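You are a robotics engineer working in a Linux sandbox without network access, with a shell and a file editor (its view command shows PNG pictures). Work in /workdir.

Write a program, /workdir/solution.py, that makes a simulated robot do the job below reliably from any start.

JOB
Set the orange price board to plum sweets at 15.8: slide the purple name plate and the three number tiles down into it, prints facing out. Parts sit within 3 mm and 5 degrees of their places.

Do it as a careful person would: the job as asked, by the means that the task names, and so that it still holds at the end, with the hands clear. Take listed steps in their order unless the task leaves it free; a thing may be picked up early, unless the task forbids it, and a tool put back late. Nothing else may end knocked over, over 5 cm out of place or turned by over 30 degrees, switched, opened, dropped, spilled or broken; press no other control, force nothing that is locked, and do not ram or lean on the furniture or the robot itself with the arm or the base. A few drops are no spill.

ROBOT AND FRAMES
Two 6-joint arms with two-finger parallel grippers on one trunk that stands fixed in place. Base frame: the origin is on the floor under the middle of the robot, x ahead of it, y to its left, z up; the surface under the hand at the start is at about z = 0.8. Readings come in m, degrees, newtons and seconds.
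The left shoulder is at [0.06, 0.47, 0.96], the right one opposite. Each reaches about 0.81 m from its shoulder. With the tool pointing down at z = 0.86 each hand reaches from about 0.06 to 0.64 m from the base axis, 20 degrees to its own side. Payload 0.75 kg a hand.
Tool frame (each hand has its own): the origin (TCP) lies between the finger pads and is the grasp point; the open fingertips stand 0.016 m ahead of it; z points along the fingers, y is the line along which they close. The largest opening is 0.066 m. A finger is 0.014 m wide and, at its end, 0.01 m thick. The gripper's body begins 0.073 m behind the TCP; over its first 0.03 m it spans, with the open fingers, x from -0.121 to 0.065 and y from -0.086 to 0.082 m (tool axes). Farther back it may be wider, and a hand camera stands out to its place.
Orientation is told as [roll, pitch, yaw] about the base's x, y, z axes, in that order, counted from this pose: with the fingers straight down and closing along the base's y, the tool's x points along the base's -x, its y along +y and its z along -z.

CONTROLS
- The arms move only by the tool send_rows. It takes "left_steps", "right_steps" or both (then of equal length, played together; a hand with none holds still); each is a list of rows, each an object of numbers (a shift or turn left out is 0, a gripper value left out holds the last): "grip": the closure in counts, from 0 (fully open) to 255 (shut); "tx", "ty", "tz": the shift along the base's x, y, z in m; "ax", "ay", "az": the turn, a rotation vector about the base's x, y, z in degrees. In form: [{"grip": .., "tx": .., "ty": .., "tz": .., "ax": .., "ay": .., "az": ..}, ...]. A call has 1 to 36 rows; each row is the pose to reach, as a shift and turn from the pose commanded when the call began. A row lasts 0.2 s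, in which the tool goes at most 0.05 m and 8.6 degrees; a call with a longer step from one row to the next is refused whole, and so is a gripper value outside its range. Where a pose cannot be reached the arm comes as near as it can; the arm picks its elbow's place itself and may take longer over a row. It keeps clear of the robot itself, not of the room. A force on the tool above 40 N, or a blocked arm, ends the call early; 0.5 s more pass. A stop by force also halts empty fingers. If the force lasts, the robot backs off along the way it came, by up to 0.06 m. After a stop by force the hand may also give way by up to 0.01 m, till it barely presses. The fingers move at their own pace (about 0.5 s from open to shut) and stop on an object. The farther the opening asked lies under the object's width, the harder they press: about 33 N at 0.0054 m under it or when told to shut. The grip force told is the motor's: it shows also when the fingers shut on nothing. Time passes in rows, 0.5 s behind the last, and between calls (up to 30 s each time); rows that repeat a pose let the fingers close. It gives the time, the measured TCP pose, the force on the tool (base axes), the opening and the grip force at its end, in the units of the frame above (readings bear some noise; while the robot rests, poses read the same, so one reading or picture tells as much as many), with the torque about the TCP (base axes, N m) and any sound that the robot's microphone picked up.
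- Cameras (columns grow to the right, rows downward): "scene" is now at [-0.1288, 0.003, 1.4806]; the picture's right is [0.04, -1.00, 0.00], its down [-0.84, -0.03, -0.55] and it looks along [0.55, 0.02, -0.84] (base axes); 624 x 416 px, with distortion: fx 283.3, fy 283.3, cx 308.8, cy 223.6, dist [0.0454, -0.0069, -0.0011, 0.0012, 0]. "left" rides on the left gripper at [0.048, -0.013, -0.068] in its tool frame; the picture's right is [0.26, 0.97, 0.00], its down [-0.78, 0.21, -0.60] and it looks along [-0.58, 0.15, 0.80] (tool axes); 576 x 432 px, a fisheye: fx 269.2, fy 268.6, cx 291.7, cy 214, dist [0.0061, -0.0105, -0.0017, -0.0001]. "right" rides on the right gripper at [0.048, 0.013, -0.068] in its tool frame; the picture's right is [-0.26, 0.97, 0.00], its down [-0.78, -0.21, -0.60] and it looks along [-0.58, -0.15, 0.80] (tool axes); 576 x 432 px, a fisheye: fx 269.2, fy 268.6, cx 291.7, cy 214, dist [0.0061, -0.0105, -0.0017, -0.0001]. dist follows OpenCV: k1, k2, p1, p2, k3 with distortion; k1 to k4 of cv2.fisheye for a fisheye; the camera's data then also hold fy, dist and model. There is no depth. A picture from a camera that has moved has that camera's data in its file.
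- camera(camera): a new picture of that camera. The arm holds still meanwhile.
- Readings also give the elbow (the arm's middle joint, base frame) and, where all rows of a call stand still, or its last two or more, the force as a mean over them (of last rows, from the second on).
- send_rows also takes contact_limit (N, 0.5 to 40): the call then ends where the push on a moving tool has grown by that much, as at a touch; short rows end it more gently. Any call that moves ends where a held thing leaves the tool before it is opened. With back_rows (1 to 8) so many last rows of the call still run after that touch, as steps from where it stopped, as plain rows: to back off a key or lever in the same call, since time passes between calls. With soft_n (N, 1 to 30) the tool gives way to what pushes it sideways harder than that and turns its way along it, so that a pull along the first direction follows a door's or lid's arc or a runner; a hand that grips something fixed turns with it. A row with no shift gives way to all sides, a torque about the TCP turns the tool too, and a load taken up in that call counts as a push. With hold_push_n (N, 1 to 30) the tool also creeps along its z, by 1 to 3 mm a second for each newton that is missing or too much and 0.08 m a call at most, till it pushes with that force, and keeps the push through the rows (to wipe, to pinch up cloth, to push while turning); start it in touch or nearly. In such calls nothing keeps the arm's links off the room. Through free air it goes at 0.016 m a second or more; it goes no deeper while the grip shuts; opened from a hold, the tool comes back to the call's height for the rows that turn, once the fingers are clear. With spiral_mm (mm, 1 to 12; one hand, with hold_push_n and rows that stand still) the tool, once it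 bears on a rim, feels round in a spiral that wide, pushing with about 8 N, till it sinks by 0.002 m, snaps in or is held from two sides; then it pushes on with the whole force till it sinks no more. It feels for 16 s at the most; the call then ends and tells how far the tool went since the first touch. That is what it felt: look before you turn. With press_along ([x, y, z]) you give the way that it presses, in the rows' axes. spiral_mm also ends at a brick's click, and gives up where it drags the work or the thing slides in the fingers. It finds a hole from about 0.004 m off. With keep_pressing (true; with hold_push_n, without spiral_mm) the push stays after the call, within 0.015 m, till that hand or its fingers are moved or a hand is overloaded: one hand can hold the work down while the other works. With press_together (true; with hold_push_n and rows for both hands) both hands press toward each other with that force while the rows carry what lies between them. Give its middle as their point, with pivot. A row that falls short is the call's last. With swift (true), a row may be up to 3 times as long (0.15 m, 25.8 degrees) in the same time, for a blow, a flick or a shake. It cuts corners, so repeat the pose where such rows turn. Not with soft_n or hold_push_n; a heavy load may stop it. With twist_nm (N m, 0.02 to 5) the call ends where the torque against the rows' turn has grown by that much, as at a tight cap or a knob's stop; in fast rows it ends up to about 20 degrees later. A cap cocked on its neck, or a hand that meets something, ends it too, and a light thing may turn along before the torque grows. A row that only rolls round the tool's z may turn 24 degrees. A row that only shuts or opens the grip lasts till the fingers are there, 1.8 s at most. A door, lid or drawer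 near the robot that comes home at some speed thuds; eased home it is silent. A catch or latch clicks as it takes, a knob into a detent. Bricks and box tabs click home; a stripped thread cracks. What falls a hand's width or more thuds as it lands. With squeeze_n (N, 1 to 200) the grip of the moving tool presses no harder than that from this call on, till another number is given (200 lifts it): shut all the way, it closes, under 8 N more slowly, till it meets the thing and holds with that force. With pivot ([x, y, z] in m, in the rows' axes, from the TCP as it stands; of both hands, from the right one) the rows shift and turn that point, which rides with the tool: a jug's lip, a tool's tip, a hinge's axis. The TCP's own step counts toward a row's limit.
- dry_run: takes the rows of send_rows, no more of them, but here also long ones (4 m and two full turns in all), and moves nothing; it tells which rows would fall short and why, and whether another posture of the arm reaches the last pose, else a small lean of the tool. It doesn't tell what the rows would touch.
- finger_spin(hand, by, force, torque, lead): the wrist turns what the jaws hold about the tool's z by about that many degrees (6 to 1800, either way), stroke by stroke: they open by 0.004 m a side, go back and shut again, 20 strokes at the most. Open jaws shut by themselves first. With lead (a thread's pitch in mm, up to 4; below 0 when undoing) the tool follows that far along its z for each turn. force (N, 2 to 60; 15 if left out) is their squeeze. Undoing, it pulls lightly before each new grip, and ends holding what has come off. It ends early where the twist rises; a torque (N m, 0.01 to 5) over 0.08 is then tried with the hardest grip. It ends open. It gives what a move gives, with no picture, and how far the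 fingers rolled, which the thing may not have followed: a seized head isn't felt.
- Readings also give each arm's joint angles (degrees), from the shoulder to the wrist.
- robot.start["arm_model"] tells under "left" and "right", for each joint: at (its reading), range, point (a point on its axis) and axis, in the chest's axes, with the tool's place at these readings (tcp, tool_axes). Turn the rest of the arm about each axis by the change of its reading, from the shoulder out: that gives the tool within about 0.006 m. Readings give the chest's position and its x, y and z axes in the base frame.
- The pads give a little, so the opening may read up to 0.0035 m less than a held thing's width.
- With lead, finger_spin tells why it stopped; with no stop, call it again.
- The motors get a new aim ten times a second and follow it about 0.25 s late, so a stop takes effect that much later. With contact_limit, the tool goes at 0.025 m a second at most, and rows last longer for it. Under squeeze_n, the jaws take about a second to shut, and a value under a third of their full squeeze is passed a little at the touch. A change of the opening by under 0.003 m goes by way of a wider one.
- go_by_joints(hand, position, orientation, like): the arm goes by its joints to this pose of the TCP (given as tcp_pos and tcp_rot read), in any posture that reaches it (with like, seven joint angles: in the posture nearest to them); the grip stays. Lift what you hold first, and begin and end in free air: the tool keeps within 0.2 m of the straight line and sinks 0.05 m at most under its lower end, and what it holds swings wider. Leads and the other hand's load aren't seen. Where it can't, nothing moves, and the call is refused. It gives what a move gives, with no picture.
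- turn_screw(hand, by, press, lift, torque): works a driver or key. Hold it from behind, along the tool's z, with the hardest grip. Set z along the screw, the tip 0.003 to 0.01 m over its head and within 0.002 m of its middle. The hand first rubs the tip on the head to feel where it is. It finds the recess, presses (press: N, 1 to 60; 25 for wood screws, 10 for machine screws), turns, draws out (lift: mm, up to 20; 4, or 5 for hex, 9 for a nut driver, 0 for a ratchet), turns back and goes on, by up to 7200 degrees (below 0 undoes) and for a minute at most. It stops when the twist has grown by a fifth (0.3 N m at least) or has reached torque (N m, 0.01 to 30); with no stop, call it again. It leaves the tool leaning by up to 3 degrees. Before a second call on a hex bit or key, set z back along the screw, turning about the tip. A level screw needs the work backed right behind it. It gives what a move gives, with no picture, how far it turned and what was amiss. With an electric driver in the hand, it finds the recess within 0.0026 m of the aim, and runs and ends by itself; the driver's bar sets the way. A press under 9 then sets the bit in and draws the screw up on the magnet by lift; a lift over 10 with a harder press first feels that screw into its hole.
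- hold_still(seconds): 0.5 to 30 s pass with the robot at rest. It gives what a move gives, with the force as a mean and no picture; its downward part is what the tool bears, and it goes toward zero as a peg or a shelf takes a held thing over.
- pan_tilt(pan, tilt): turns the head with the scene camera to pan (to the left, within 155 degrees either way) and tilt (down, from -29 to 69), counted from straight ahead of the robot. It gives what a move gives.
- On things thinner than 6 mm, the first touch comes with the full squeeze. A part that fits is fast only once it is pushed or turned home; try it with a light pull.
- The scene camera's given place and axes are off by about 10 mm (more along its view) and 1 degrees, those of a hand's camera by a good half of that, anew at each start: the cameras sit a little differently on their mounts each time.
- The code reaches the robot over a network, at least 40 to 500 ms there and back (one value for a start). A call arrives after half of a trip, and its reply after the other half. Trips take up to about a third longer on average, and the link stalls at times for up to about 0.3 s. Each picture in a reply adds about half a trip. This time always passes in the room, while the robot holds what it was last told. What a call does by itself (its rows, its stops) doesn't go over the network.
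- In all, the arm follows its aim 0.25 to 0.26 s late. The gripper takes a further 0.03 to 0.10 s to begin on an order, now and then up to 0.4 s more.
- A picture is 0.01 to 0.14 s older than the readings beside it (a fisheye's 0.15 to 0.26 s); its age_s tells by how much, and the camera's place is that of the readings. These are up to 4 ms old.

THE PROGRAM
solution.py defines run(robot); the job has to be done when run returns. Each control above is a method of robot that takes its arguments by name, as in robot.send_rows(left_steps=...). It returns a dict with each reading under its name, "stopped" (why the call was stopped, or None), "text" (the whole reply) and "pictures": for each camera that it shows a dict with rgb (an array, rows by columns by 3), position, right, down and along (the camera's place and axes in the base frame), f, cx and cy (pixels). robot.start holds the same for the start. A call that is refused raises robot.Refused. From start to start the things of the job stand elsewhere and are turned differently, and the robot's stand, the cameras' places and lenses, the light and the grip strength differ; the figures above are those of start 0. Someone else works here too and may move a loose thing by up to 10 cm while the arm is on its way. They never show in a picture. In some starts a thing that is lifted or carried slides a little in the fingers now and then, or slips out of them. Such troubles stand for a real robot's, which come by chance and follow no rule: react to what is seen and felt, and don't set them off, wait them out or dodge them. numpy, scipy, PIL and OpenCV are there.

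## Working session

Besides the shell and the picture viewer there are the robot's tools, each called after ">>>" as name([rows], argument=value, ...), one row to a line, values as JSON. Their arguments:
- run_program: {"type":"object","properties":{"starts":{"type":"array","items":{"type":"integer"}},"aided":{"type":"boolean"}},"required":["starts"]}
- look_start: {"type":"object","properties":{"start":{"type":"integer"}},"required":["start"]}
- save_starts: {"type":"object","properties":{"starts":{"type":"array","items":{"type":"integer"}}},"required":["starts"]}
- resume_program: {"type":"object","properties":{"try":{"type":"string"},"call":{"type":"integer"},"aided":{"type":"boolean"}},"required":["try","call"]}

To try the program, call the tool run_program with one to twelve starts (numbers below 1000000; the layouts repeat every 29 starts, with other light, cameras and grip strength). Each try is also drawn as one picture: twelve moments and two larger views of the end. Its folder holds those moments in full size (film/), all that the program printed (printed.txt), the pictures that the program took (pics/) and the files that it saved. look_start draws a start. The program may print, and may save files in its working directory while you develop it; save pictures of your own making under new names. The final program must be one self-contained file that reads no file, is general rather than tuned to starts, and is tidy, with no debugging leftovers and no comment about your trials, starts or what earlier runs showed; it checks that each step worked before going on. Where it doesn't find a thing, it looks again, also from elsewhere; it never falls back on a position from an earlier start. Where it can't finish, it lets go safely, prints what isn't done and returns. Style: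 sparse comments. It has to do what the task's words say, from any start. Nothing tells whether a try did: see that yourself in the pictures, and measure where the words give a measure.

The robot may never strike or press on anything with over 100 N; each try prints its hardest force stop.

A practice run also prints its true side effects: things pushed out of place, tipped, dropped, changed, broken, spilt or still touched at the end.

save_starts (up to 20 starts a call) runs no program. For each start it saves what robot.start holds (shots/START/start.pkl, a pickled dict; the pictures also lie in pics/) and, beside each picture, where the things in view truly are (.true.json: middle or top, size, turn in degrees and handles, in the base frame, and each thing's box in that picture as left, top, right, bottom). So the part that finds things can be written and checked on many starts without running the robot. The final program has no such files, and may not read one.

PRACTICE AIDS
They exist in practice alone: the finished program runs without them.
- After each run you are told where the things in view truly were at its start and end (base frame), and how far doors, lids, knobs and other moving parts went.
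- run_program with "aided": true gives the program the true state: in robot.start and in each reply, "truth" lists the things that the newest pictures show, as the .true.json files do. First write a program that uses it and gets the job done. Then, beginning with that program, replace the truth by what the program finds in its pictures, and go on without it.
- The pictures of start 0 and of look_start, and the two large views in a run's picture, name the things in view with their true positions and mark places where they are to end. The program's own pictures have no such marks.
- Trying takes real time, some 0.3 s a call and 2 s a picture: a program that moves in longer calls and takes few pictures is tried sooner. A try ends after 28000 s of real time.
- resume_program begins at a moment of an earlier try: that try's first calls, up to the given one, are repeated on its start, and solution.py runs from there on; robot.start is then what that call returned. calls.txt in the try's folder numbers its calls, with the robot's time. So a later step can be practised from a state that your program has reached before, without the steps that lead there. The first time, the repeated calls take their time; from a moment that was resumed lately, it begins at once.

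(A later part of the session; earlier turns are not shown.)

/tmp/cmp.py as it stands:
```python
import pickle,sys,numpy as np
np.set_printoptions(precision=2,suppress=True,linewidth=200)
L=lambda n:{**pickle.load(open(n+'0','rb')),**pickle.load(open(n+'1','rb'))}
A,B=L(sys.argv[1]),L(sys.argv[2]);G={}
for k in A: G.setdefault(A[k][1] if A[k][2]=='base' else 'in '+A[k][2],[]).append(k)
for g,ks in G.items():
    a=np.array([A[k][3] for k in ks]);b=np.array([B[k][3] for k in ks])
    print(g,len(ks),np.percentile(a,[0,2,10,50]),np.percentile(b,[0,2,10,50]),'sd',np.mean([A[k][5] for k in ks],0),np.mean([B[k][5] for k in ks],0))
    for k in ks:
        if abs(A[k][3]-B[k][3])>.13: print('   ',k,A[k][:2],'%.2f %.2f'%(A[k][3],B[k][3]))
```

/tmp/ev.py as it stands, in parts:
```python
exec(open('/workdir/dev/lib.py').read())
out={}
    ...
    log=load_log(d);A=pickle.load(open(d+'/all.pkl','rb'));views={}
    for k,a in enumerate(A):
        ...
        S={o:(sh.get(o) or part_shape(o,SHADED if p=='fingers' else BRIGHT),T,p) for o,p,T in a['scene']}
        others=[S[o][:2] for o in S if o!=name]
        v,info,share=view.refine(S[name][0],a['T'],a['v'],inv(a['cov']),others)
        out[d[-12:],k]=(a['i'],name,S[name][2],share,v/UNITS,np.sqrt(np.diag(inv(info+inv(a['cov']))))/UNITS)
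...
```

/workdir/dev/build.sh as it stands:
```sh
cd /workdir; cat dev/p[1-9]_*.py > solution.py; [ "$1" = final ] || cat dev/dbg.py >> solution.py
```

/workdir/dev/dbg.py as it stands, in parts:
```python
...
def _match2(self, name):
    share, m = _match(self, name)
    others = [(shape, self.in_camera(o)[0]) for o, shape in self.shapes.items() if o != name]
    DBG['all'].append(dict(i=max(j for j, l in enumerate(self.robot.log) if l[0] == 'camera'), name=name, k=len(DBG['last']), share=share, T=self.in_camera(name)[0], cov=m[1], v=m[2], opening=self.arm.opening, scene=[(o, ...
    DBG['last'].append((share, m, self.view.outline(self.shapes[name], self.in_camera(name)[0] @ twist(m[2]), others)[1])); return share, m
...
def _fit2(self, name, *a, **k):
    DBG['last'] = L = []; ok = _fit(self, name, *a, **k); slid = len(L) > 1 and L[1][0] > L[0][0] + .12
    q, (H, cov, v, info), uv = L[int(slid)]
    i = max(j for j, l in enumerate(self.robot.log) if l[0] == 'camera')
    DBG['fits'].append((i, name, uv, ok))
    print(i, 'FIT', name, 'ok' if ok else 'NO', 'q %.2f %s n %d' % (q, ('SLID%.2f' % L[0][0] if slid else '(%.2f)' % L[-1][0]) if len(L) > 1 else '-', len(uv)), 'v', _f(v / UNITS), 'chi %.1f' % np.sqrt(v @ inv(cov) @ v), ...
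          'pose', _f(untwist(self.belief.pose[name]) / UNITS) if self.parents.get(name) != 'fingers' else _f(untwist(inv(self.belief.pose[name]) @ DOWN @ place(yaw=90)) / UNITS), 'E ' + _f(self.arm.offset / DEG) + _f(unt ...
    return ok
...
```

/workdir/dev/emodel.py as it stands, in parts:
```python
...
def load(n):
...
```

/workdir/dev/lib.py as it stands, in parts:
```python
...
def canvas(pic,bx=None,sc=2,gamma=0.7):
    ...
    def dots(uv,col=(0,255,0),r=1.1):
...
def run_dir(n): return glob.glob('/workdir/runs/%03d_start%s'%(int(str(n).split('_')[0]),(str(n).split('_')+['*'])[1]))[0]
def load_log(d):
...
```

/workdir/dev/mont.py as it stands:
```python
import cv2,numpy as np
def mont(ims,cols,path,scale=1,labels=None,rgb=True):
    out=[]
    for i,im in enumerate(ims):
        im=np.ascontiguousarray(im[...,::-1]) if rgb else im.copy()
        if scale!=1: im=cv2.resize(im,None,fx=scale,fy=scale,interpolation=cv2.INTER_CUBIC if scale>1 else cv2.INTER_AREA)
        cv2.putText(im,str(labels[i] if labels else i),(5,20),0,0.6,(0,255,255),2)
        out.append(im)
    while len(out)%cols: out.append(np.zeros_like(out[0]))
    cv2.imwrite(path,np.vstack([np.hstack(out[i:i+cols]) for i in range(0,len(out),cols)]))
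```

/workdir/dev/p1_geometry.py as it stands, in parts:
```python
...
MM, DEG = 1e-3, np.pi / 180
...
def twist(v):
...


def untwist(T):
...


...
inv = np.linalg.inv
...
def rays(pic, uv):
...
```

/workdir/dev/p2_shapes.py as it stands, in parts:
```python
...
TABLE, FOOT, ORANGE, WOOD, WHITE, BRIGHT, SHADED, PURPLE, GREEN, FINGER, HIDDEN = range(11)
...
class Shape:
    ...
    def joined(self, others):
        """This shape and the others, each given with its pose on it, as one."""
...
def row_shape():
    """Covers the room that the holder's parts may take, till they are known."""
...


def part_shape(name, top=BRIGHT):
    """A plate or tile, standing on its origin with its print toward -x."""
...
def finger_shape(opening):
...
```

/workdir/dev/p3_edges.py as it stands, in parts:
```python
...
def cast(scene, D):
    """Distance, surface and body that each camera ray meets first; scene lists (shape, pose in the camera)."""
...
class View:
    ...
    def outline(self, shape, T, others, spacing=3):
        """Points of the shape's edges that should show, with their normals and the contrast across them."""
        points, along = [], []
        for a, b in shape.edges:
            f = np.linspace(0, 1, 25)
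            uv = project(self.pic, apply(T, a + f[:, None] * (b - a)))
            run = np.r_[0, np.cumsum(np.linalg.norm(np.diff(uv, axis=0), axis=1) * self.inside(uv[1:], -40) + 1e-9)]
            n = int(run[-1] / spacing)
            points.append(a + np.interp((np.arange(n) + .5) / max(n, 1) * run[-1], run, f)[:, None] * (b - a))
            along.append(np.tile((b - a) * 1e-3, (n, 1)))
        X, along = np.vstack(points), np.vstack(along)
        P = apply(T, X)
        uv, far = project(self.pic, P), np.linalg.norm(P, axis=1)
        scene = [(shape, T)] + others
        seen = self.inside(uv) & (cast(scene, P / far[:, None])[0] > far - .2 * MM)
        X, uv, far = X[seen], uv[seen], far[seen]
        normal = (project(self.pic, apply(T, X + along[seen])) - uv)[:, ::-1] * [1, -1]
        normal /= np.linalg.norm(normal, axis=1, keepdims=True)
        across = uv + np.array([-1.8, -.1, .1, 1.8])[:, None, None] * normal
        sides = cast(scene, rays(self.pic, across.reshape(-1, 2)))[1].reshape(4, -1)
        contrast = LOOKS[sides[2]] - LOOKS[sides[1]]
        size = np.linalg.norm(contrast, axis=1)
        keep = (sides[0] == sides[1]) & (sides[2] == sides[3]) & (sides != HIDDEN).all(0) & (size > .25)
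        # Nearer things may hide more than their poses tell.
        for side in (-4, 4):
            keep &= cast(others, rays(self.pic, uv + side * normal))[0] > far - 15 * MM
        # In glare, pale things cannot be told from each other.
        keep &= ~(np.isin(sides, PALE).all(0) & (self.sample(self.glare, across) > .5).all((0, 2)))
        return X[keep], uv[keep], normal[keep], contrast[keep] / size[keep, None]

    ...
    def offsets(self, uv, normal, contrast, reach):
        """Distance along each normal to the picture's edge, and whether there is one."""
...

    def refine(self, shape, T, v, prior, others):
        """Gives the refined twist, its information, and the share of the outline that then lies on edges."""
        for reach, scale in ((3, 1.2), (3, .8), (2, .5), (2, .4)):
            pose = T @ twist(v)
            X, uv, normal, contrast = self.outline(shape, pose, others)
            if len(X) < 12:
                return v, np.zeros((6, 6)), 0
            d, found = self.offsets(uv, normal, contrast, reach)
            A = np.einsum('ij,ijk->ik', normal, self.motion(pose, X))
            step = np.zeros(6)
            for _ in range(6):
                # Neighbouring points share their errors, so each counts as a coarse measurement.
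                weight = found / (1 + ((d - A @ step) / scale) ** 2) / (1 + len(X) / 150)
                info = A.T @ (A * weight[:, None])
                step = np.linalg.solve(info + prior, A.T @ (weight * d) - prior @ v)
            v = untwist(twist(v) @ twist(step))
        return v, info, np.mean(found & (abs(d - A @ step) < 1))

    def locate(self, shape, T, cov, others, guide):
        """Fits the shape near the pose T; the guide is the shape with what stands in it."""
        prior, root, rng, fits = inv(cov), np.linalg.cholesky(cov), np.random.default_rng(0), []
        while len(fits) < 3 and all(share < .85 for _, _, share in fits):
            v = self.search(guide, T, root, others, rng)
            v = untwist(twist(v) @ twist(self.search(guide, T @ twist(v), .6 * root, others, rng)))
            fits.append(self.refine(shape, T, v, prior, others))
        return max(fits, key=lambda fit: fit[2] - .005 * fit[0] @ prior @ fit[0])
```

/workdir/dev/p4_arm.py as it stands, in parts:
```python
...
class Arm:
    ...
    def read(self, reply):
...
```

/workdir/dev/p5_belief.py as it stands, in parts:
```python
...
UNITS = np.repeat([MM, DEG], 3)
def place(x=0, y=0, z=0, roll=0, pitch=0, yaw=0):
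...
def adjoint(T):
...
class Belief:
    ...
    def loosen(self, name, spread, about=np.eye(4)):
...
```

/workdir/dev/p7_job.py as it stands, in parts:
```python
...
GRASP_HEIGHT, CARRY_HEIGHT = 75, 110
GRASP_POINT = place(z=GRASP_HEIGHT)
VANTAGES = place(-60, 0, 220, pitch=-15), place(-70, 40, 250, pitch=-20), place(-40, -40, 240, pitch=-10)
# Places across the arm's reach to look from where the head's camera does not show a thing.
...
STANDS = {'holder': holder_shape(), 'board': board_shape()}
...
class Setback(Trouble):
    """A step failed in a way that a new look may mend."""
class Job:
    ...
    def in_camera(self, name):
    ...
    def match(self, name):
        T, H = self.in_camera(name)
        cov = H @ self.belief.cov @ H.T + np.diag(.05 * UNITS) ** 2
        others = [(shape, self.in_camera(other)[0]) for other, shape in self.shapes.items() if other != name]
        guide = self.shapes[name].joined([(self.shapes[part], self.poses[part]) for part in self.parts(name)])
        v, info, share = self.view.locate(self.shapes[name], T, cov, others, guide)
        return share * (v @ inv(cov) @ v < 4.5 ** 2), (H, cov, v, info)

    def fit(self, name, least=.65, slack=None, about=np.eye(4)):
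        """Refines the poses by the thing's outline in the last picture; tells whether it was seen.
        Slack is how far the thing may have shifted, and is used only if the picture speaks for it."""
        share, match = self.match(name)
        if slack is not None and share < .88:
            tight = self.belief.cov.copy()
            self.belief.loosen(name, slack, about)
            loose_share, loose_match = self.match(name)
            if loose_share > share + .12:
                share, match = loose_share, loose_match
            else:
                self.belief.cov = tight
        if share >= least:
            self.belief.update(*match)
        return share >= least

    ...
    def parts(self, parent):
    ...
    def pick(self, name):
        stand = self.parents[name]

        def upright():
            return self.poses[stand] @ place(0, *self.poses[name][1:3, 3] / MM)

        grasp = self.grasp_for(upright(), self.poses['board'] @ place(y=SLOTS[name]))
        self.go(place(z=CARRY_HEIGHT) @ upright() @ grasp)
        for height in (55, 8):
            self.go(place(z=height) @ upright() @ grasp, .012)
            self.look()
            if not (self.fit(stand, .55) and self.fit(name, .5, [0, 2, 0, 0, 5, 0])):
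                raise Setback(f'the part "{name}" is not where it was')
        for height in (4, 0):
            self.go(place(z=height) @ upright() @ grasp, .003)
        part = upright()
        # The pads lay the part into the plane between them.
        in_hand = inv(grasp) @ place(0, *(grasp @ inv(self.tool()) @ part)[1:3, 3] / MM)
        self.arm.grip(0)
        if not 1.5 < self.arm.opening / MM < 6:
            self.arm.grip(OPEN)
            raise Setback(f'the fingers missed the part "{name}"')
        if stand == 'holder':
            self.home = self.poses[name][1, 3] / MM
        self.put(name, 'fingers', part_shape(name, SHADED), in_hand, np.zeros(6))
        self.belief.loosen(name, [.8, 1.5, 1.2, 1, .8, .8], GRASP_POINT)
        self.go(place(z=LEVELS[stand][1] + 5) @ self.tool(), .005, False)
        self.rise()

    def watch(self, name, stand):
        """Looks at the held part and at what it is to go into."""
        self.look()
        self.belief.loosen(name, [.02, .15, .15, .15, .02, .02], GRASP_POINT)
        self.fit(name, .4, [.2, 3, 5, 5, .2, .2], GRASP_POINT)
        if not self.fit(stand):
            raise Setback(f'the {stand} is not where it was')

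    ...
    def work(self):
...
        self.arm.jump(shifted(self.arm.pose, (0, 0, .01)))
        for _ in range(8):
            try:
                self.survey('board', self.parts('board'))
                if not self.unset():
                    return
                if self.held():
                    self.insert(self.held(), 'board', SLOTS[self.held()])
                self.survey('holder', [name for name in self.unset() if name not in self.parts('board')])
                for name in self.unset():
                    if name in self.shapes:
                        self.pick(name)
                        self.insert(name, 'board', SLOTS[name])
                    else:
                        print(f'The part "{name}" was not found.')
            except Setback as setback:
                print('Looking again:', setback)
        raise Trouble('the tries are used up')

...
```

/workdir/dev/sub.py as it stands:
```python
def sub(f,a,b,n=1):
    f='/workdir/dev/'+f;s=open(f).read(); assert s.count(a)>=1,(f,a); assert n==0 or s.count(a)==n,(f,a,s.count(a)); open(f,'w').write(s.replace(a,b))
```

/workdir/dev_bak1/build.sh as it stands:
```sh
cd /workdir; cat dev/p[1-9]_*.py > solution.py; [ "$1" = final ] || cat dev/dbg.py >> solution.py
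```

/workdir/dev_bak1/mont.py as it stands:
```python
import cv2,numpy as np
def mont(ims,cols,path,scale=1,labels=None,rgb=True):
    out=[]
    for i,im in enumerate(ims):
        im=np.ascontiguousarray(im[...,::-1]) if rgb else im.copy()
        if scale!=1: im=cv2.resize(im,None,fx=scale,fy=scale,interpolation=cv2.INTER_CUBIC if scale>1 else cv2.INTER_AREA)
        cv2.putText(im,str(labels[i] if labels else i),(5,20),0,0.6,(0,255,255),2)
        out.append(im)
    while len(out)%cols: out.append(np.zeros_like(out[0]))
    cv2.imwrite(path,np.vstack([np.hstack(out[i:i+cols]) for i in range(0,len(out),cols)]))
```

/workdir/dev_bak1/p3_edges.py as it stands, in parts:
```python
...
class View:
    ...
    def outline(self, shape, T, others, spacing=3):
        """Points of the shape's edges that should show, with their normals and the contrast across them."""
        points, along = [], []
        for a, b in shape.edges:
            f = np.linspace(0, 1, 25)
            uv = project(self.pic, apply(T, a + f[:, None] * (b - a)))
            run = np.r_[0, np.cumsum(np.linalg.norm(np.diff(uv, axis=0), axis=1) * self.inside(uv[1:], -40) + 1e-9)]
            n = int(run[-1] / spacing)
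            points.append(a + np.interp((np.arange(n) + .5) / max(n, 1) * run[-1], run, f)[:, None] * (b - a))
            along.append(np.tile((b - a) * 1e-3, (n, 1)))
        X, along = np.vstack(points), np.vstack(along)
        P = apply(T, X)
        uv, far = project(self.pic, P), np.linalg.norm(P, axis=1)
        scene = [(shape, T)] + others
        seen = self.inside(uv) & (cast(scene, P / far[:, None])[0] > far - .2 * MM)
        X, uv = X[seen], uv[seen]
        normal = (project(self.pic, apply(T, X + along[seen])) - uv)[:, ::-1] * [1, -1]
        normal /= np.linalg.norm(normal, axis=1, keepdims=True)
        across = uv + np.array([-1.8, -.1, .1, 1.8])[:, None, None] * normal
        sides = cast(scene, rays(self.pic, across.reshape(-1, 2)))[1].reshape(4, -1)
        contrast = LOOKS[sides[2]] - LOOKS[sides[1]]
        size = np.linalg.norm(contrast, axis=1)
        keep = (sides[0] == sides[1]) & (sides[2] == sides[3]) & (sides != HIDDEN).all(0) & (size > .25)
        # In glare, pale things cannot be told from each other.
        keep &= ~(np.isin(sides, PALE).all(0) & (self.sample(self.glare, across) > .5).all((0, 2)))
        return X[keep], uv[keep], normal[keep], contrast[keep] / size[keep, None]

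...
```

```bash
cd /workdir; python3 - <<'E'
exec(open('/workdir/dev/sub.py').read())
f='p3_edges.py'
sub(f,"def refine(self, shape, T, v, prior, others):","def refine(self, shape, T, v, prior, others, riders):")
sub(f,"self.outline(shape, pose, others)\n            if len(X) < 12","self.outline(shape, pose, others + [(s, pose @ P) for s, P in riders])\n            if len(X) < 12")
sub(f,'''    def locate(self, shape, T, cov, others, guide):
        """Fits the shape near the pose T; the guide is the shape with what stands in it."""
        prior, root, rng, fits = inv(cov), np.linalg.cholesky(cov), np.random.default_rng(0), []
''','''    def locate(self, shape, T, cov, others, riders):
        """Fits the shape near the pose T; the riders stand in it and move with it."""
        guide, prior, root = shape.joined(riders), inv(cov), np.linalg.cholesky(cov)
        rng, fits = np.random.default_rng(0), []
''')
sub(f,"self.refine(shape, T, v, prior, others))","self.refine(shape, T, v, prior, others, riders))")
sub('p7_job.py','''        others = [(shape, self.in_camera(other)[0]) for other, shape in self.shapes.items() if other != name]
        guide = self.shapes[name].joined([(self.shapes[part], self.poses[part]) for part in self.parts(name)])
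        v, info, share = self.view.locate(self.shapes[name], T, cov, others, guide)
''','''        riders = self.parts(name)
        others = [(self.shapes[key], self.in_camera(key)[0]) for key in self.shapes if key not in [name, *riders]]
        v, info, share = self.view.locate(self.shapes[name], T, cov, others,
                                          [(self.shapes[key], self.poses[key]) for key in riders])
''')
sub('dbg.py',"    others = [(shape, self.in_camera(o)[0]) for o, shape in self.shapes.items() if o != name]\n","    others = [(shape, self.in_camera(name)[0] @ twist(m[2]) @ self.poses[o] if self.parents.get(o) == name else self.in_camera(o)[0]) for o, shape in self.shapes.items() if o != name]\n")
s=open('/tmp/ev.py').read()
s=s.replace("others=[S[o][:2] for o in S if o!=name]","others=[S[o][:2] for o in S if o!=name and S[o][2]!=name];riders=[(S[o][0],inv(a['T'])@S[o][1]) for o in S if S[o][2]==name]")
s=s.replace("v,info,share=view.refine(S[name][0],a['T'],a['v'],inv(a['cov']),others)","v,info,share=view.locate(S[name][0],a['T'],a['cov'],others,riders) if S[name][2]=='base' else view.refine(S[name][0],a['T'],a['v'],inv(a['cov']),others,riders)")
open('/tmp/ev.py','w').write(s)
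E
export OMP_NUM_THREADS=1 OPENBLAS_NUM_THREADS=1
(python3 /tmp/ev.py /tmp/eC 0 & python3 /tmp/ev.py /tmp/eC 1; wait);python3 /tmp/cmp.py /tmp/eB /tmp/eC
```

```text
board 206 [0.74 0.78 0.86 0.96] [0.72 0.76 0.86 0.96] sd [0.24 0.45 0.76 0.41 0.25 0.17] [0.23 0.42 0.73 0.39 0.24 0.16]
holder 96 [0.62 0.73 0.93 1.  ] [0.81 0.88 0.97 1.  ] sd [0.39 1.52 1.23 0.46 0.65 0.15] [0.36 1.48 1.17 0.45 0.65 0.14]
    ('019_start239', 58) (115, 'holder') 0.81 1.00
    ('/022_start40', 42) (81, 'holder') 0.62 0.97
    ('/022_start40', 56) (89, 'holder') 0.71 1.00
    ('/022_start40', 70) (97, 'holder') 0.74 1.00
in holder 180 [0.   0.43 0.64 0.85] [0.   0.43 0.64 0.85] sd [0.45 0.77 0.97 0.4  0.42 0.28] [0.45 0.77 0.97 0.4  0.42 0.28]
in fingers 227 [0.56 0.64 0.74 0.84] [0.56 0.64 0.74 0.84] sd [0.16 0.52 1.19 0.42 0.18 0.32] [0.16 0.52 1.19 0.42 0.18 0.32]
in board 76 [0.   0.62 0.8  0.94] [0.   0.62 0.8  0.94] sd [0.5  0.56 1.31 0.49 0.44 0.32] [0.5  0.56 1.31 0.49 0.44 0.32]
```

```bash
cd /workdir; cat > /tmp/sl.py <<'E'
exec(open('/workdir/dev/lib.py').read())
rng=np.random.default_rng(int(sys.argv[1]));R=[]
def loose(cov,sp):
    root=adjoint(GRASP_POINT)*(np.array(sp)*UNITS);return cov+root@root.T
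for d in sorted(glob.glob('/workdir/runs/019_start*')+glob.glob('/workdir/runs/022_start*'))[int(sys.argv[1])::2]:
    log=load_log(d);A=pickle.load(open(d+'/all.pkl','rb'))
    for name in ('purple','1','5','8'):
        H=[a for a in A if a['name']==name and a['opening']<.006 and a['k']==0]
        for a in H[:2]:
            view=View(log[a['i']][2]['pictures']['left'])
            sh={'fingers':finger_shape(a['opening']),'row':row_shape(),**STANDS}
            others=[(sh.get(o) or part_shape(o),T) for o,p,T in a['scene'] if o!=name];shape=part_shape(name,SHADED)
            T0=a['T']@twist(view.refine(shape,a['T'],a['v'],inv(a['cov']),others,[])[0])
            for size in (.35,1):
                p=rng.uniform(-1,1,3)*[5,10,15]*size;p[1]=abs(p[1])
                T=T0@GRASP_POINT@place(0,p[0],p[1],roll=p[2])@inv(GRASP_POINT);res=[]
                for cov in (a['cov'],loose(a['cov'],[.2,3,5,5,.2,.2]),loose(a['cov'],[.2,4,7,10,.2,.2])):
                    v,info,share=view.locate(shape,T,cov,others,[]);share*=v@inv(cov)@v<4.5**2
                    res.append((share,*(untwist(inv(T0)@T@twist(v))/UNITS)))
                R.append((d[-10:],name,a is H[0],size,p,np.array(res)))
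pickle.dump(R,open('/tmp/sl%s.pkl'%sys.argv[1],'wb'))
E
export OMP_NUM_THREADS=1 OPENBLAS_NUM_THREADS=1
time (python3 /tmp/sl.py 0 & python3 /tmp/sl.py 1; wait)
cat > /tmp/sl2.py <<'E'
import pickle,numpy as np
np.set_printoptions(precision=2,suppress=True,linewidth=200)
R=pickle.load(open('/tmp/sl0.pkl','rb'))+pickle.load(open('/tmp/sl1.pkl','rb'))
def choose(res,levels):
    b=res[0]
    for l in levels:
        if b[0]<.88 and res[l][0]>b[0]+.12: b=res[l]
    return b
for size in (.35,1):
  for levels in ([1],[2],[1,2]):
    B=np.array([choose(r[5],levels) for r in R if r[3]==size])
    bad=(abs(B[:,1])>1.5)|(abs(B[:,2])>2)|(abs(B[:,4])>2.5)|(abs(B[:,3])>6)
    print(size,levels,len(B),'bad',bad.sum(),'their shares',np.sort(B[bad,0]),'rms',np.sqrt((B[~bad,1:5]**2).mean(0)))
E
python3 /tmp/sl2.py
```

```text
0.35 [1] 72 bad 5 their shares [0.68 0.71 0.73 0.8  0.82] rms [0.14 0.63 1.18 0.51]
0.35 [2] 72 bad 5 their shares [0.68 0.71 0.73 0.8  0.82] rms [0.14 0.61 1.16 0.48]
0.35 [1, 2] 72 bad 5 their shares [0.68 0.71 0.73 0.8  0.82] rms [0.14 0.61 1.16 0.48]
1 [1] 72 bad 9 their shares [0.39 0.58 0.59 0.59 0.67 0.71 0.75 0.78 0.82] rms [0.18 0.58 1.62 0.64]
1 [2] 72 bad 8 their shares [0.22 0.42 0.58 0.59 0.67 0.71 0.78 0.82] rms [0.16 0.53 1.48 0.55]
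1 [1, 2] 72 bad 7 their shares [0.58 0.59 0.59 0.67 0.71 0.78 0.82] rms [0.18 0.57 1.59 0.63]
real	3m9.284s
user	5m39.570s
sys	0m4.317s
```

```bash
cd /workdir; cat >> /tmp/sl2.py <<'E'
for r in R:
    b=choose(r[5],[1,2])
    if abs(b[1])>1.5 or abs(b[2])>2 or abs(b[4])>2.5 or abs(b[3])>6: print(r[:4],r[4],'shares',r[5][:,0],'err',b[1:5],'| loose err',r[5][1,1:5])
E
python3 /tmp/sl2.py | tail -12
```

```text
('19_start14', '1', True, 0.35) [1.25 3.26 2.41] shares [0.8  0.85 0.85] err [-0.24  3.19  2.32  1.03] | loose err [-0.06  0.3   1.34 -0.39]
('19_start14', '8', True, 1) [-1.42  1.43 -5.34] shares [0.58 0.66 0.66] err [ 0.74 -7.51  1.4  -5.17] | loose err [ 0.15 -0.39 -0.12 -0.26]
('9_start239', '5', True, 1) [-0.75  2.4  14.85] shares [0.41 0.59 0.6 ] err [-0.04  6.65 -0.08  6.49] | loose err [-0.04  6.65 -0.08  6.49]
('22_start30', '8', True, 1) [-0.87  6.36  3.8 ] shares [0.82 0.75 0.82] err [-0.63  2.25  6.56  2.71] | loose err [-0.52  1.59  5.42  1.36]
('9_start200', 'purple', True, 0.35) [ 0.04  3.15 -3.74] shares [0.73 0.77 0.77] err [-0.32 -2.59  3.   -2.33] | loose err [-0.12 -0.05  1.02 -0.2 ]
('22_start28', '8', True, 0.35) [1.16 3.06 3.42] shares [0.71 0.83 0.82] err [-0.53  2.08  3.27  1.94] | loose err [-0.05  0.09  0.25 -0.09]
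('22_start28', '8', True, 1) [-3.35  2.5  -5.5 ] shares [0.59 0.61 0.61] err [ 3.42 -6.66  1.22 -4.5 ] | loose err [ 3.39 -5.38 -0.5  -2.95]
('22_start36', '5', True, 0.35) [0.3  2.38 2.38] shares [0.82 0.85 0.86] err [-0.14  3.31  1.07  1.44] | loose err [ 0.   -0.18 -0.22 -0.02]
('22_start36', '5', True, 1) [-1.35  1.03 -3.97] shares [0.78 0.86 0.88] err [ 0.05 -3.32  0.95 -2.51] | loose err [ 0.04 -0.44 -0.93  0.2 ]
('22_start42', '5', True, 1) [-1.4   2.83 -3.57] shares [0.71 0.8  0.8 ] err [-0.09 -2.54  2.04 -2.53] | loose err [ 0.02 -0.12 -0.17  0.07]
('22_start42', '8', True, 0.35) [ 0.87  0.4  -3.05] shares [0.68 0.75 0.75] err [ 1.01 -3.73  1.   -2.71] | loose err [ 0.16  0.19  0.8  -0.24]
('22_start42', '8', True, 1) [ 4.05  9.66 -5.89] shares [0.67 0.78 0.76] err [ 0.58 -2.45  9.3  -5.38] | loose err [-0.03  1.31  5.1  -1.38]
```

```bash
cd /workdir; cat > /tmp/sl3.py <<'E'
import pickle,numpy as np,glob
np.set_printoptions(precision=2,suppress=True,linewidth=200)
R=pickle.load(open('/tmp/sl0.pkl','rb'))+pickle.load(open('/tmp/sl1.pkl','rb'))
for top in (.88,.92):
 for m in (.03,.05,.08,.12):
  for l in (1,2):
    B=np.array([r[5][l] if r[5][0,0]<top and r[5][l,0]>r[5][0,0]+m else r[5][0] for r in R])
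    bad=(abs(B[:,1])>1.5)|(abs(B[:,2])>2)|(abs(B[:,4])>2.5)|(abs(B[:,3])>6)
    print(top,m,l,'bad',bad.sum(),end='; ')
  print()
U=np.repeat([1e-3,np.pi/180],3);n=0
for d in sorted(glob.glob('/workdir/runs/022_start*')):
    A=pickle.load(open(d+'/all.pkl','rb'))
    for a,b in zip(A,A[1:]):
        if b['k']==1:
            n+=a['opening']<.006
            if b['share']>a['share']+.03: print(d[-8:],a['i'],a['name'],a['opening']<.006,'%.2f %.2f'%(a['share'],b['share']),(b['v']-a['v'])/U)
print(n)
E
python3 /tmp/sl3.py
```

```text
0.88 0.03 1 bad 4; 0.88 0.03 2 bad 4; 
0.88 0.05 1 bad 6; 0.88 0.05 2 bad 6; 
0.88 0.08 1 bad 9; 0.88 0.08 2 bad 9; 
0.88 0.12 1 bad 14; 0.88 0.12 2 bad 13; 
0.92 0.03 1 bad 4; 0.92 0.03 2 bad 4; 
0.92 0.05 1 bad 6; 0.92 0.05 2 bad 6; 
0.92 0.08 1 bad 9; 0.92 0.08 2 bad 9; 
0.92 0.12 1 bad 14; 0.92 0.12 2 bad 13; 
_start28 25 purple True 0.73 0.77 [ 0.07 -0.04  0.1   0.21 -0.08  0.03]
_start28 30 purple True 0.74 0.79 [ 0.06 -0.02  0.06  0.16 -0.07  0.02]
_start28 60 1 False 0.75 0.98 [ 0.36 -0.67 -1.49 -0.31  0.12  0.03]
_start28 103 5 False 0.10 0.96 [  0.51   0.26  -1.2   -0.56 -12.33   0.05]
_start28 153 8 False 0.00 0.64 [-0.16  1.9   0.06 -0.09 -0.53 -0.07]
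_start28 155 8 False 0.75 0.79 [ 0.06 -0.56 -0.32 -0.04  0.12 -0.04]
_start30 48 1 False 0.83 0.88 [ 0.02 -0.11 -0.14 -0.03  0.03 -0.  ]
_start36 49 1 False 0.63 0.89 [ 0.14 -1.21  0.08  0.02 -0.03  0.02]
_start36 92 5 True 0.84 0.87 [ 0.05 -0.43 -0.96  0.23  0.08 -0.05]
_start36 131 8 True 0.74 0.78 [-0.06  0.08  0.01 -0.01  0.04  0.01]
_start36 133 8 True 0.72 0.82 [-0.1   0.03  0.05 -0.04  0.06 -0.03]
_start40 135 8 False 0.81 0.90 [ 0.03 -0.39 -0.23 -0.01  0.16 -0.05]
_start40 147 8 True 0.74 0.78 [-0.09  0.06  0.04  0.01  0.05 -0.01]
_start42 56 1 False 0.88 0.91 [ 0.01 -0.24 -0.09 -0.03  0.05 -0.01]
_start42 134 8 False 0.75 0.83 [ 0.03 -0.61 -0.21 -0.02  0.17 -0.09]
_start53 82 5 False 0.73 0.81 [ 0.1   0.02 -0.47  0.12  0.03  0.02]
67
```

```bash
cd /workdir; python3 - <<'E'
exec(open('/workdir/dev/sub.py').read())
f='p7_job.py'
sub(f,"loose_share > share + .12","loose_share > share + .04")
sub('dbg.py',"L[0][0] + .12","L[0][0] + .04")
sub(f,"""        self.fit(name, .4, [.2, 3, 5, 5, .2, .2], GRASP_POINT)
""","""        if not self.fit(name, .4, SLIDE, GRASP_POINT):
            self.belief.loosen(name, SLIDE, GRASP_POINT)
            raise Setback(f'the part "{name}" has slid in the fingers')
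""")
sub(f,"GRASP_POINT = place(z=GRASP_HEIGHT)\n","GRASP_POINT = place(z=GRASP_HEIGHT)\nSLIDE, TILT = [.2, 3, 5, 6, .2, .2], [0, 2, 0, 0, 5, 0]\n")
sub(f,"self.fit(name, .5, [0, 2, 0, 0, 5, 0])","self.fit(name, .5, TILT)")
sub(f,"for _ in range(8):","for _ in range(10):")
sub('p3_edges.py',"        X, uv, far = X[seen], uv[seen], far[seen]\n","        X, uv = X[seen], uv[seen]\n")
sub('p3_edges.py',"""        # Nearer things may hide more than their poses tell.
        for side in (-4, 4):
            keep &= cast(others, rays(self.pic, uv + side * normal))[0] > far - 15 * MM
""","")
E
export OMP_NUM_THREADS=1 OPENBLAS_NUM_THREADS=1
(python3 /tmp/ev.py /tmp/eD 0 & python3 /tmp/ev.py /tmp/eD 1; wait);python3 /tmp/cmp.py /tmp/eC /tmp/eD
```

```text
board 206 [0.72 0.76 0.86 0.96] [0.72 0.76 0.87 0.96] sd [0.23 0.42 0.73 0.39 0.24 0.16] [0.23 0.42 0.72 0.39 0.23 0.16]
holder 96 [0.81 0.88 0.97 1.  ] [0.66 0.84 0.96 1.  ] sd [0.36 1.48 1.17 0.45 0.65 0.14] [0.36 1.48 1.15 0.44 0.65 0.14]
    ('/022_start40', 42) (81, 'holder') 0.97 0.66
in holder 180 [0.   0.43 0.64 0.85] [0.   0.43 0.64 0.85] sd [0.45 0.77 0.97 0.4  0.42 0.28] [0.45 0.77 0.97 0.4  0.42 0.28]
in fingers 227 [0.56 0.64 0.74 0.84] [0.54 0.62 0.73 0.84] sd [0.16 0.52 1.19 0.42 0.18 0.32] [0.16 0.52 1.19 0.42 0.18 0.31]
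in board 76 [0.   0.62 0.8  0.94] [0.   0.62 0.81 0.94] sd [0.5  0.56 1.31 0.49 0.44 0.32] [0.5  0.56 1.31 0.49 0.44 0.32]
    ('/022_start42', 63) (129, '5') 0.69 0.92
```

```bash
cd /workdir; python3 - <<'E'
exec(open('/workdir/dev/sub.py').read())
sub('p3_edges.py',"        X, uv = X[seen], uv[seen]\n","        X, uv, far = X[seen], uv[seen], far[seen]\n")
sub('p3_edges.py',"""        # In glare,""","""        # Nearer things may hide more than their poses tell.
        for side in (-4, 4):
            keep &= cast(others, rays(self.pic, uv + side * normal))[0] > far - 15 * MM
        # In glare,""")
import pickle
C={**pickle.load(open('/tmp/eC0','rb')),**pickle.load(open('/tmp/eC1','rb'))}
for k in sorted([k for k in C if C[k][1]=='board'],key=lambda k:C[k][3])[:12]: print(k,C[k][0],'%.2f'%C[k][3])
E
cat > /tmp/pp.py <<'E'
exec(open('/workdir/dev/lib.py').read())
ims=[]
for rn,i in eval(sys.argv[1]):
    d=run_dir(rn);log=load_log(d);A=pickle.load(open(d+'/all.pkl','rb'))
    a=next(a for a in A if a['name']=='board' and a['i']==i)
    pic=log[a['i']][2]['pictures']['left'];view=View(pic)
    sh={'fingers':finger_shape(a['opening']),'row':row_shape(),**STANDS}
    others=[(sh.get(o) or part_shape(o),T) for o,p,T in a['scene'] if o!='board']
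    X,uv,n,c=view.outline(sh['board'],a['T']@twist(a['v']),others)
    lo=np.maximum(uv.min(0)-15,0).astype(int);im,dots=canvas(pic,(lo[0],lo[1],lo[0]+260,lo[1]+150),3.8,.8)
    dd,found=view.offsets(uv,n,c,2)
    dots(uv[found&(abs(dd)<1)],(0,255,0),1.6);dots(uv[~(found&(abs(dd)<1))],(255,0,0),1.6)
    ims.append(im)
mont(ims,2,'/tmp/m1.png',rgb=False)
E
```

```text
('/019_start14', 54) 72 0.72
('/019_start14', 67) 105 0.72
('/019_start14', 51) 70 0.75
('/019_start14', 70) 107 0.76
('/019_start14', 24) 23 0.76
('/019_start14', 30) 30 0.79
('/019_start14', 33) 32 0.80
('/022_start30', 1) 5 0.80
('/022_start30', 2) 5 0.81
('019_start200', 70) 155 0.81
('/019_start14', 27) 25 0.82
('/019_start14', 36) 37 0.82
```

```bash
cd /workdir; sh dev/build.sh final; python3 -m pyflakes solution.py 2>&1 | head; awk 'length>120' solution.py; wc -l solution.py; sed -n '/- the job/,$p' solution.py
```

```text
python3.13: No module named pyflakes
        solids += [(ORANGE, block((-2.5, 2.5), (a, b), (14, 63)) + [(-2.5, 2.5, a + 1.5 * inner_a, b - 1.5 * inner_b, 66)]),
            rows.append(dict(zip(('tx', 'ty', 'tz', 'ax', 'ay', 'az'), v.tolist()), **({} if grip is None else {'grip': grip})))
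            new = [name for name in row if name not in self.shapes or (stand, self.parents[name]) == ('board', 'holder')]
870 solution.py
# ---------------------------------------------------------------- the job

GRASP_HEIGHT, CARRY_HEIGHT = 75, 110
GRASP_POINT = place(z=GRASP_HEIGHT)
SLIDE, TILT = [.2, 3, 5, 6, .2, .2], [0, 2, 0, 0, 5, 0]
VANTAGES = place(-60, 0, 220, pitch=-15), place(-70, 40, 250, pitch=-20), place(-40, -40, 240, pitch=-10)
# Places across the arm's reach to look from where the head's camera does not show a thing.
LOOKOUTS = [place(280, y, TABLE_Z / MM + 250, pitch=-15) for y in (200, 50, 350)]
STANDS = {'holder': holder_shape(), 'board': board_shape()}
LEVELS = {'holder': (HOLDER_FLOOR, HOLDER_TOP), 'board': (BOARD_FLOOR, BOARD_TOP)}


class Setback(Trouble):
    """A step failed in a way that a new look may mend."""


class Job:
    """The poses form a tree from the hand's camera: fingers, the arm's flex, base, board and holder, parts."""

    def __init__(self, robot):
        self.robot, self.arm = robot, Arm(robot, 'left')
        self.mount = inv(self.arm.pose) @ camera_frame(robot.start['pictures']['left'])
        self.belief = Belief(self.arm)
        self.belief.put('fingers', inv(self.mount), [4, 4, 6, .7, .7, .7])
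        self.belief.put('flex', np.eye(4), [1.5, 1.5, 1.5, .7, .7, .7])
        self.poses, self.shapes, self.parents = self.belief.pose, {}, {'flex': 'fingers', 'base': 'flex'}
        self.view, self.view_q, self.view_pose = None, self.arm.q, self.arm.pose
        self.home = None

    def put(self, name, parent, shape, T, spread):
        self.shapes[name], self.parents[name] = shape, parent
        self.belief.put(name, T, spread)

    def in_camera(self, name):
        names = [name]
        while names[0] in self.parents:
            names.insert(0, self.parents[names[0]])
        return self.belief.chain(names, self.view_q)

    def look(self):
        pic = self.robot.camera(camera='left')['pictures']['left']
        pose = camera_frame(pic) @ inv(self.mount)
        way = gap(pose, self.view_pose) / UNITS
        far, turned = np.linalg.norm(way[:3]), np.linalg.norm(way[3:])
        self.belief.loosen('flex', np.repeat([.1 + .012 * far + .02 * turned, .03 + .003 * far + .008 * turned], 3))
        q = self.arm.solve(pose, self.arm.q)
        self.view, self.view_q, self.view_pose = View(pic), self.arm.q if q is None else q, pose
        self.shapes['fingers'] = finger_shape(self.arm.opening)

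    def match(self, name):
        T, H = self.in_camera(name)
        cov = H @ self.belief.cov @ H.T + np.diag(.05 * UNITS) ** 2
        riders = self.parts(name)
        others = [(self.shapes[key], self.in_camera(key)[0]) for key in self.shapes if key not in [name, *riders]]
        v, info, share = self.view.locate(self.shapes[name], T, cov, others,
                                          [(self.shapes[key], self.poses[key]) for key in riders])
        return share * (v @ inv(cov) @ v < 4.5 ** 2), (H, cov, v, info)

    def fit(self, name, least=.65, slack=None, about=np.eye(4)):
        """Refines the poses by the thing's outline in the last picture; tells whether it was seen.
        Slack is how far the thing may have shifted, and is used only if the picture speaks for it."""
        share, match = self.match(name)
        if slack is not None and share < .88:
            tight = self.belief.cov.copy()
            self.belief.loosen(name, slack, about)
            loose_share, loose_match = self.match(name)
            if loose_share > share + .04:
                share, match = loose_share, loose_match
            else:
                self.belief.cov = tight
        if share >= least:
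            self.belief.update(*match)
        return share >= least

    def tool(self):
        return self.arm.actual() @ inv(self.poses['flex'])

    def go(self, T, stride=.03, free=True):
        stopped, name = self.arm.move(T @ self.poses['flex'], stride, free), self.held()
        if name and self.arm.opening < 1.5 * MM:
            del self.shapes[name]
            self.arm.grip(OPEN)
            raise Setback(f'the part "{name}" slipped out')
        if stopped:
            raise Setback(f'the hand was stopped: {stopped}')

    def rise(self):
        lack = TABLE_Z / MM + CARRY_HEIGHT + GRASP_HEIGHT - self.tool()[2, 3] / MM
        if lack > 3:
            self.go(place(z=lack) @ self.tool(), .012, False)

    def scan(self, name):
        """Rough pose from the head's camera, looking around where needed."""
        for aim in (None, (20, 50), (0, 60), (40, 50), (-25, 50)):
            if aim:
                self.robot.pan_tilt(pan=aim[0], tilt=aim[1])
            pic = self.robot.camera(camera='scene')['pictures']['scene']
            pose = spot(View(pic), camera_frame(pic), name)
            if pose is not None:
                return pose
        return None

    def find(self, stand):
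        """Finds the board or the holder anew, from in front of it and above."""
        pose = self.poses.get(stand)
        for vantage, lookout in zip(VANTAGES, LOOKOUTS):
            if pose is None:
                pose = self.scan(stand)
            self.go(self.arm.tucked((lookout if pose is None else pose @ vantage) @ DOWN))
            self.look()
            if not self.held():
                self.fit('fingers', .8)
            pose = spot(self.view, inv(self.in_camera('base')[0]), stand)
            if pose is not None:
                self.put(stand, 'base', STANDS[stand], pose, [12, 12, .2, .1, .1, 3])
                if stand == 'holder':
                    self.forget(stand)
                    self.put('row', stand, row_shape(), np.eye(4), np.zeros(6))
                if self.fit(stand):
                    return
        raise Trouble(f'the {stand} was not found')

    def survey(self, stand, wanted):
        """Finds the stand and reads which parts are in it, looking along it till the wanted ones show."""
        self.rise()
        self.find(stand)
        self.forget(stand)
        for shift in (0, -110, 110):
            if shift:
                self.go(self.arm.tucked(self.poses[stand] @ place(y=shift) @ VANTAGES[0] @ DOWN))
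                self.look()
                self.fit(stand)
            floor = LEVELS[stand][0]
            row = read_row(self.view, self.in_camera(stand)[0] @ place(z=floor), 260 if stand == 'holder' else 130)
            new = [name for name in row if name not in self.shapes or (stand, self.parents[name]) == ('board', 'holder')]
            for name in new:
                if stand == 'holder':
                    self.put(name, stand, part_shape(name), place(0, row[name], floor), [.3, 5, .2, .2, 3.5, .3])
                else:
                    slot = min(SLOTS.values(), key=lambda y: abs(y - row[name]))
                    self.put(name, stand, part_shape(name), place(0, slot, floor), [.4, .6, 3, .5, .7, .3])
            for name in new:
                self.fit(name)
            self.fit(stand)
            if set(wanted) <= set(self.parts(stand)):
                return

    def parts(self, parent):
        return [name for name in self.shapes if self.parents.get(name) == parent]

    def forget(self, stand):
        for name in self.parts(stand):
            del self.shapes[name]

    def held(self):
        return next(iter(self.parts('fingers')), None)

    def unset(self):
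        """The parts that do not sit in their slots."""
        return [name for name, y in SLOTS.items() if name not in self.parts('board')
                or np.linalg.norm(self.poses[name][:3, 3] / MM - [0, y, BOARD_FLOOR]) > 3]

    def grasp_for(self, *places):
        """The tool's pose on a part, leaning along the row as far as the reach to its places calls for."""
        for lean in (8, 11, 14, 17, 20, 23, 26):
            grasp = place(0, 2, GRASP_HEIGHT, roll=-lean) @ place(yaw=-90) @ DOWN
            if all(self.arm.reaches(place(z=z) @ part @ grasp) for part in places for z in (0, CARRY_HEIGHT)):
                break
        return grasp

    def pick(self, name):
        stand = self.parents[name]

        def upright():
            return self.poses[stand] @ place(0, *self.poses[name][1:3, 3] / MM)

        grasp = self.grasp_for(upright(), self.poses['board'] @ place(y=SLOTS[name]))
        self.go(place(z=CARRY_HEIGHT) @ upright() @ grasp)
        for height in (55, 8):
            self.go(place(z=height) @ upright() @ grasp, .012)
            self.look()
            if not (self.fit(stand, .55) and self.fit(name, .5, TILT)):
                raise Setback(f'the part "{name}" is not where it was')
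        for height in (4, 0):
            self.go(place(z=height) @ upright() @ grasp, .003)
        part = upright()
        # The pads lay the part into the plane between them.
        in_hand = inv(grasp) @ place(0, *(grasp @ inv(self.tool()) @ part)[1:3, 3] / MM)
        self.arm.grip(0)
        if not 1.5 < self.arm.opening / MM < 6:
            self.arm.grip(OPEN)
            raise Setback(f'the fingers missed the part "{name}"')
        if stand == 'holder':
            self.home = self.poses[name][1, 3] / MM
        self.put(name, 'fingers', part_shape(name, SHADED), in_hand, np.zeros(6))
        self.belief.loosen(name, [.8, 1.5, 1.2, 1, .8, .8], GRASP_POINT)
        self.go(place(z=LEVELS[stand][1] + 5) @ self.tool(), .005, False)
        self.rise()

    def watch(self, name, stand):
        """Looks at the held part and at what it is to go into."""
        self.look()
        self.belief.loosen(name, [.02, .15, .15, .15, .02, .02], GRASP_POINT)
        if not self.fit(name, .4, SLIDE, GRASP_POINT):
            self.belief.loosen(name, SLIDE, GRASP_POINT)
            raise Setback(f'the part "{name}" has slid in the fingers')
        if not self.fit(stand):
            raise Setback(f'the {stand} is not where it was')

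    def insert(self, name, stand, y):
        floor, top = LEVELS[stand]
        full = top - floor

        def lower(height, stride, free=True, aside=(0, 0)):
            """Takes the part's lower edge to that height over the slot's mouth; gives how far off it ends."""
            goal = self.poses[stand] @ place(aside[0], y + aside[1], top + height)
            self.go(goal @ inv(self.poses[name]), stride, free)
            return untwist(inv(goal) @ self.tool() @ self.poses[name])[:3] / MM

        lower(CARRY_HEIGHT - top, .03, aside=(-25, 0))
        self.watch(name, stand)
        lower(CARRY_HEIGHT - top, .01)
        for attempt, aside in enumerate([(0, 0)] * 4 + [(1.5, 0), (-1.5, 0), (0, 1.5), (0, -1.5)]):
            for height in (26, 12):
                lower(height, .006, aside=aside)
                self.watch(name, stand)
            for height in (8, 5, 2.5):
                miss = lower(height, .003, aside=aside)
            if np.hypot(*miss[:2]) > 1 and attempt < 2:
                continue
            # Short steps down, till the part bears on the slot's floor or on its rim.
            for depth in [1, 4, 8, *range(14, full - 6, 8), *range(max(11, full - 3), full + 7, 3)]:
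                short = lower(-depth, .003, False, aside)[2]
                if short > 4:
                    break
            if depth - short > full / 2:
                break
            lower(12, .005, False, aside)
        else:
            raise Trouble(f'the part "{name}" does not go into the {stand}')
        self.arm.grip(.025)
        self.put(name, stand, part_shape(name), place(0, y, floor), [.4, .6, 1.5, .5, .7, .3])
        self.go(place(z=35) @ self.tool(), .01, False)
        self.arm.grip(OPEN)
        self.go(shifted(self.tool(), self.poses[stand][:3, :3] @ [-.03, 0, .03]))
        self.look()
        if not (self.fit(stand) and self.fit(name, .5)):
            raise Setback(f'the part "{name}" does not show in its slot')

    def work(self):
        Arm(self.robot, 'right').jump(frame((.3, -.42, 1.1)) @ DOWN)
        self.arm.jump(shifted(self.arm.pose, (0, 0, .01)))
        for _ in range(10):
            try:
                self.survey('board', self.parts('board'))
                if not self.unset():
                    return
                if self.held():
                    self.insert(self.held(), 'board', SLOTS[self.held()])
                self.survey('holder', [name for name in self.unset() if name not in self.parts('board')])
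                for name in self.unset():
                    if name in self.shapes:
                        self.pick(name)
                        self.insert(name, 'board', SLOTS[name])
                    else:
                        print(f'The part "{name}" was not found.')
            except Setback as setback:
                print('Looking again:', setback)
        raise Trouble('the tries are used up')

    def let_go(self):
        """Puts a held part back into the holder, or else sets it down, and lifts the hand clear."""
        if self.held():
            with suppress(Exception):
                self.survey('holder', [])
                self.insert(self.held(), 'holder', self.home)
        if self.held():
            self.arm.send([shifted(self.arm.aim, (0, 0, -.005 * k)) for k in range(1, 37)], contact_limit=12)
            del self.shapes[self.held()]
        self.arm.grip(OPEN)
        self.rise()


def run(robot):
    job = Job(robot)
    try:
        job.work()
    except Exception as trouble:
        print(f'Not done: {trouble}. Parts not known to sit in the board: {", ".join(job.unset())}.')
        with suppress(Trouble, robot.Refused):
            job.let_go()
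```

```bash
cd /workdir; ls; ls dev; wc -l solution.py; cat dev/build.sh; cat dev/sub.py
```

```text
dev
dev_bak1
pics
runs
shots
solution.py
start0
ba0.py
ba1.py
base.py
build.sh
dbg.py
edge0.py
emodel.py
expo.py
geo.py
kin.py
lag.py
lib.py
mont.py
p1_geometry.py
p2_shapes.py
p3_edges.py
p4_arm.py
p5_belief.py
p6_find.py
p7_job.py
rec.py
replay.py
show.py
stats.py
sub.py
tread.py
tspot.py
870 solution.py
cd /workdir; cat dev/p[1-9]_*.py > solution.py; [ "$1" = final ] || cat dev/dbg.py >> solution.py
def sub(f,a,b,n=1):
    f='/workdir/dev/'+f;s=open(f).read(); assert s.count(a)>=1,(f,a); assert n==0 or s.count(a)==n,(f,a,s.count(a)); open(f,'w').write(s.replace(a,b))
```

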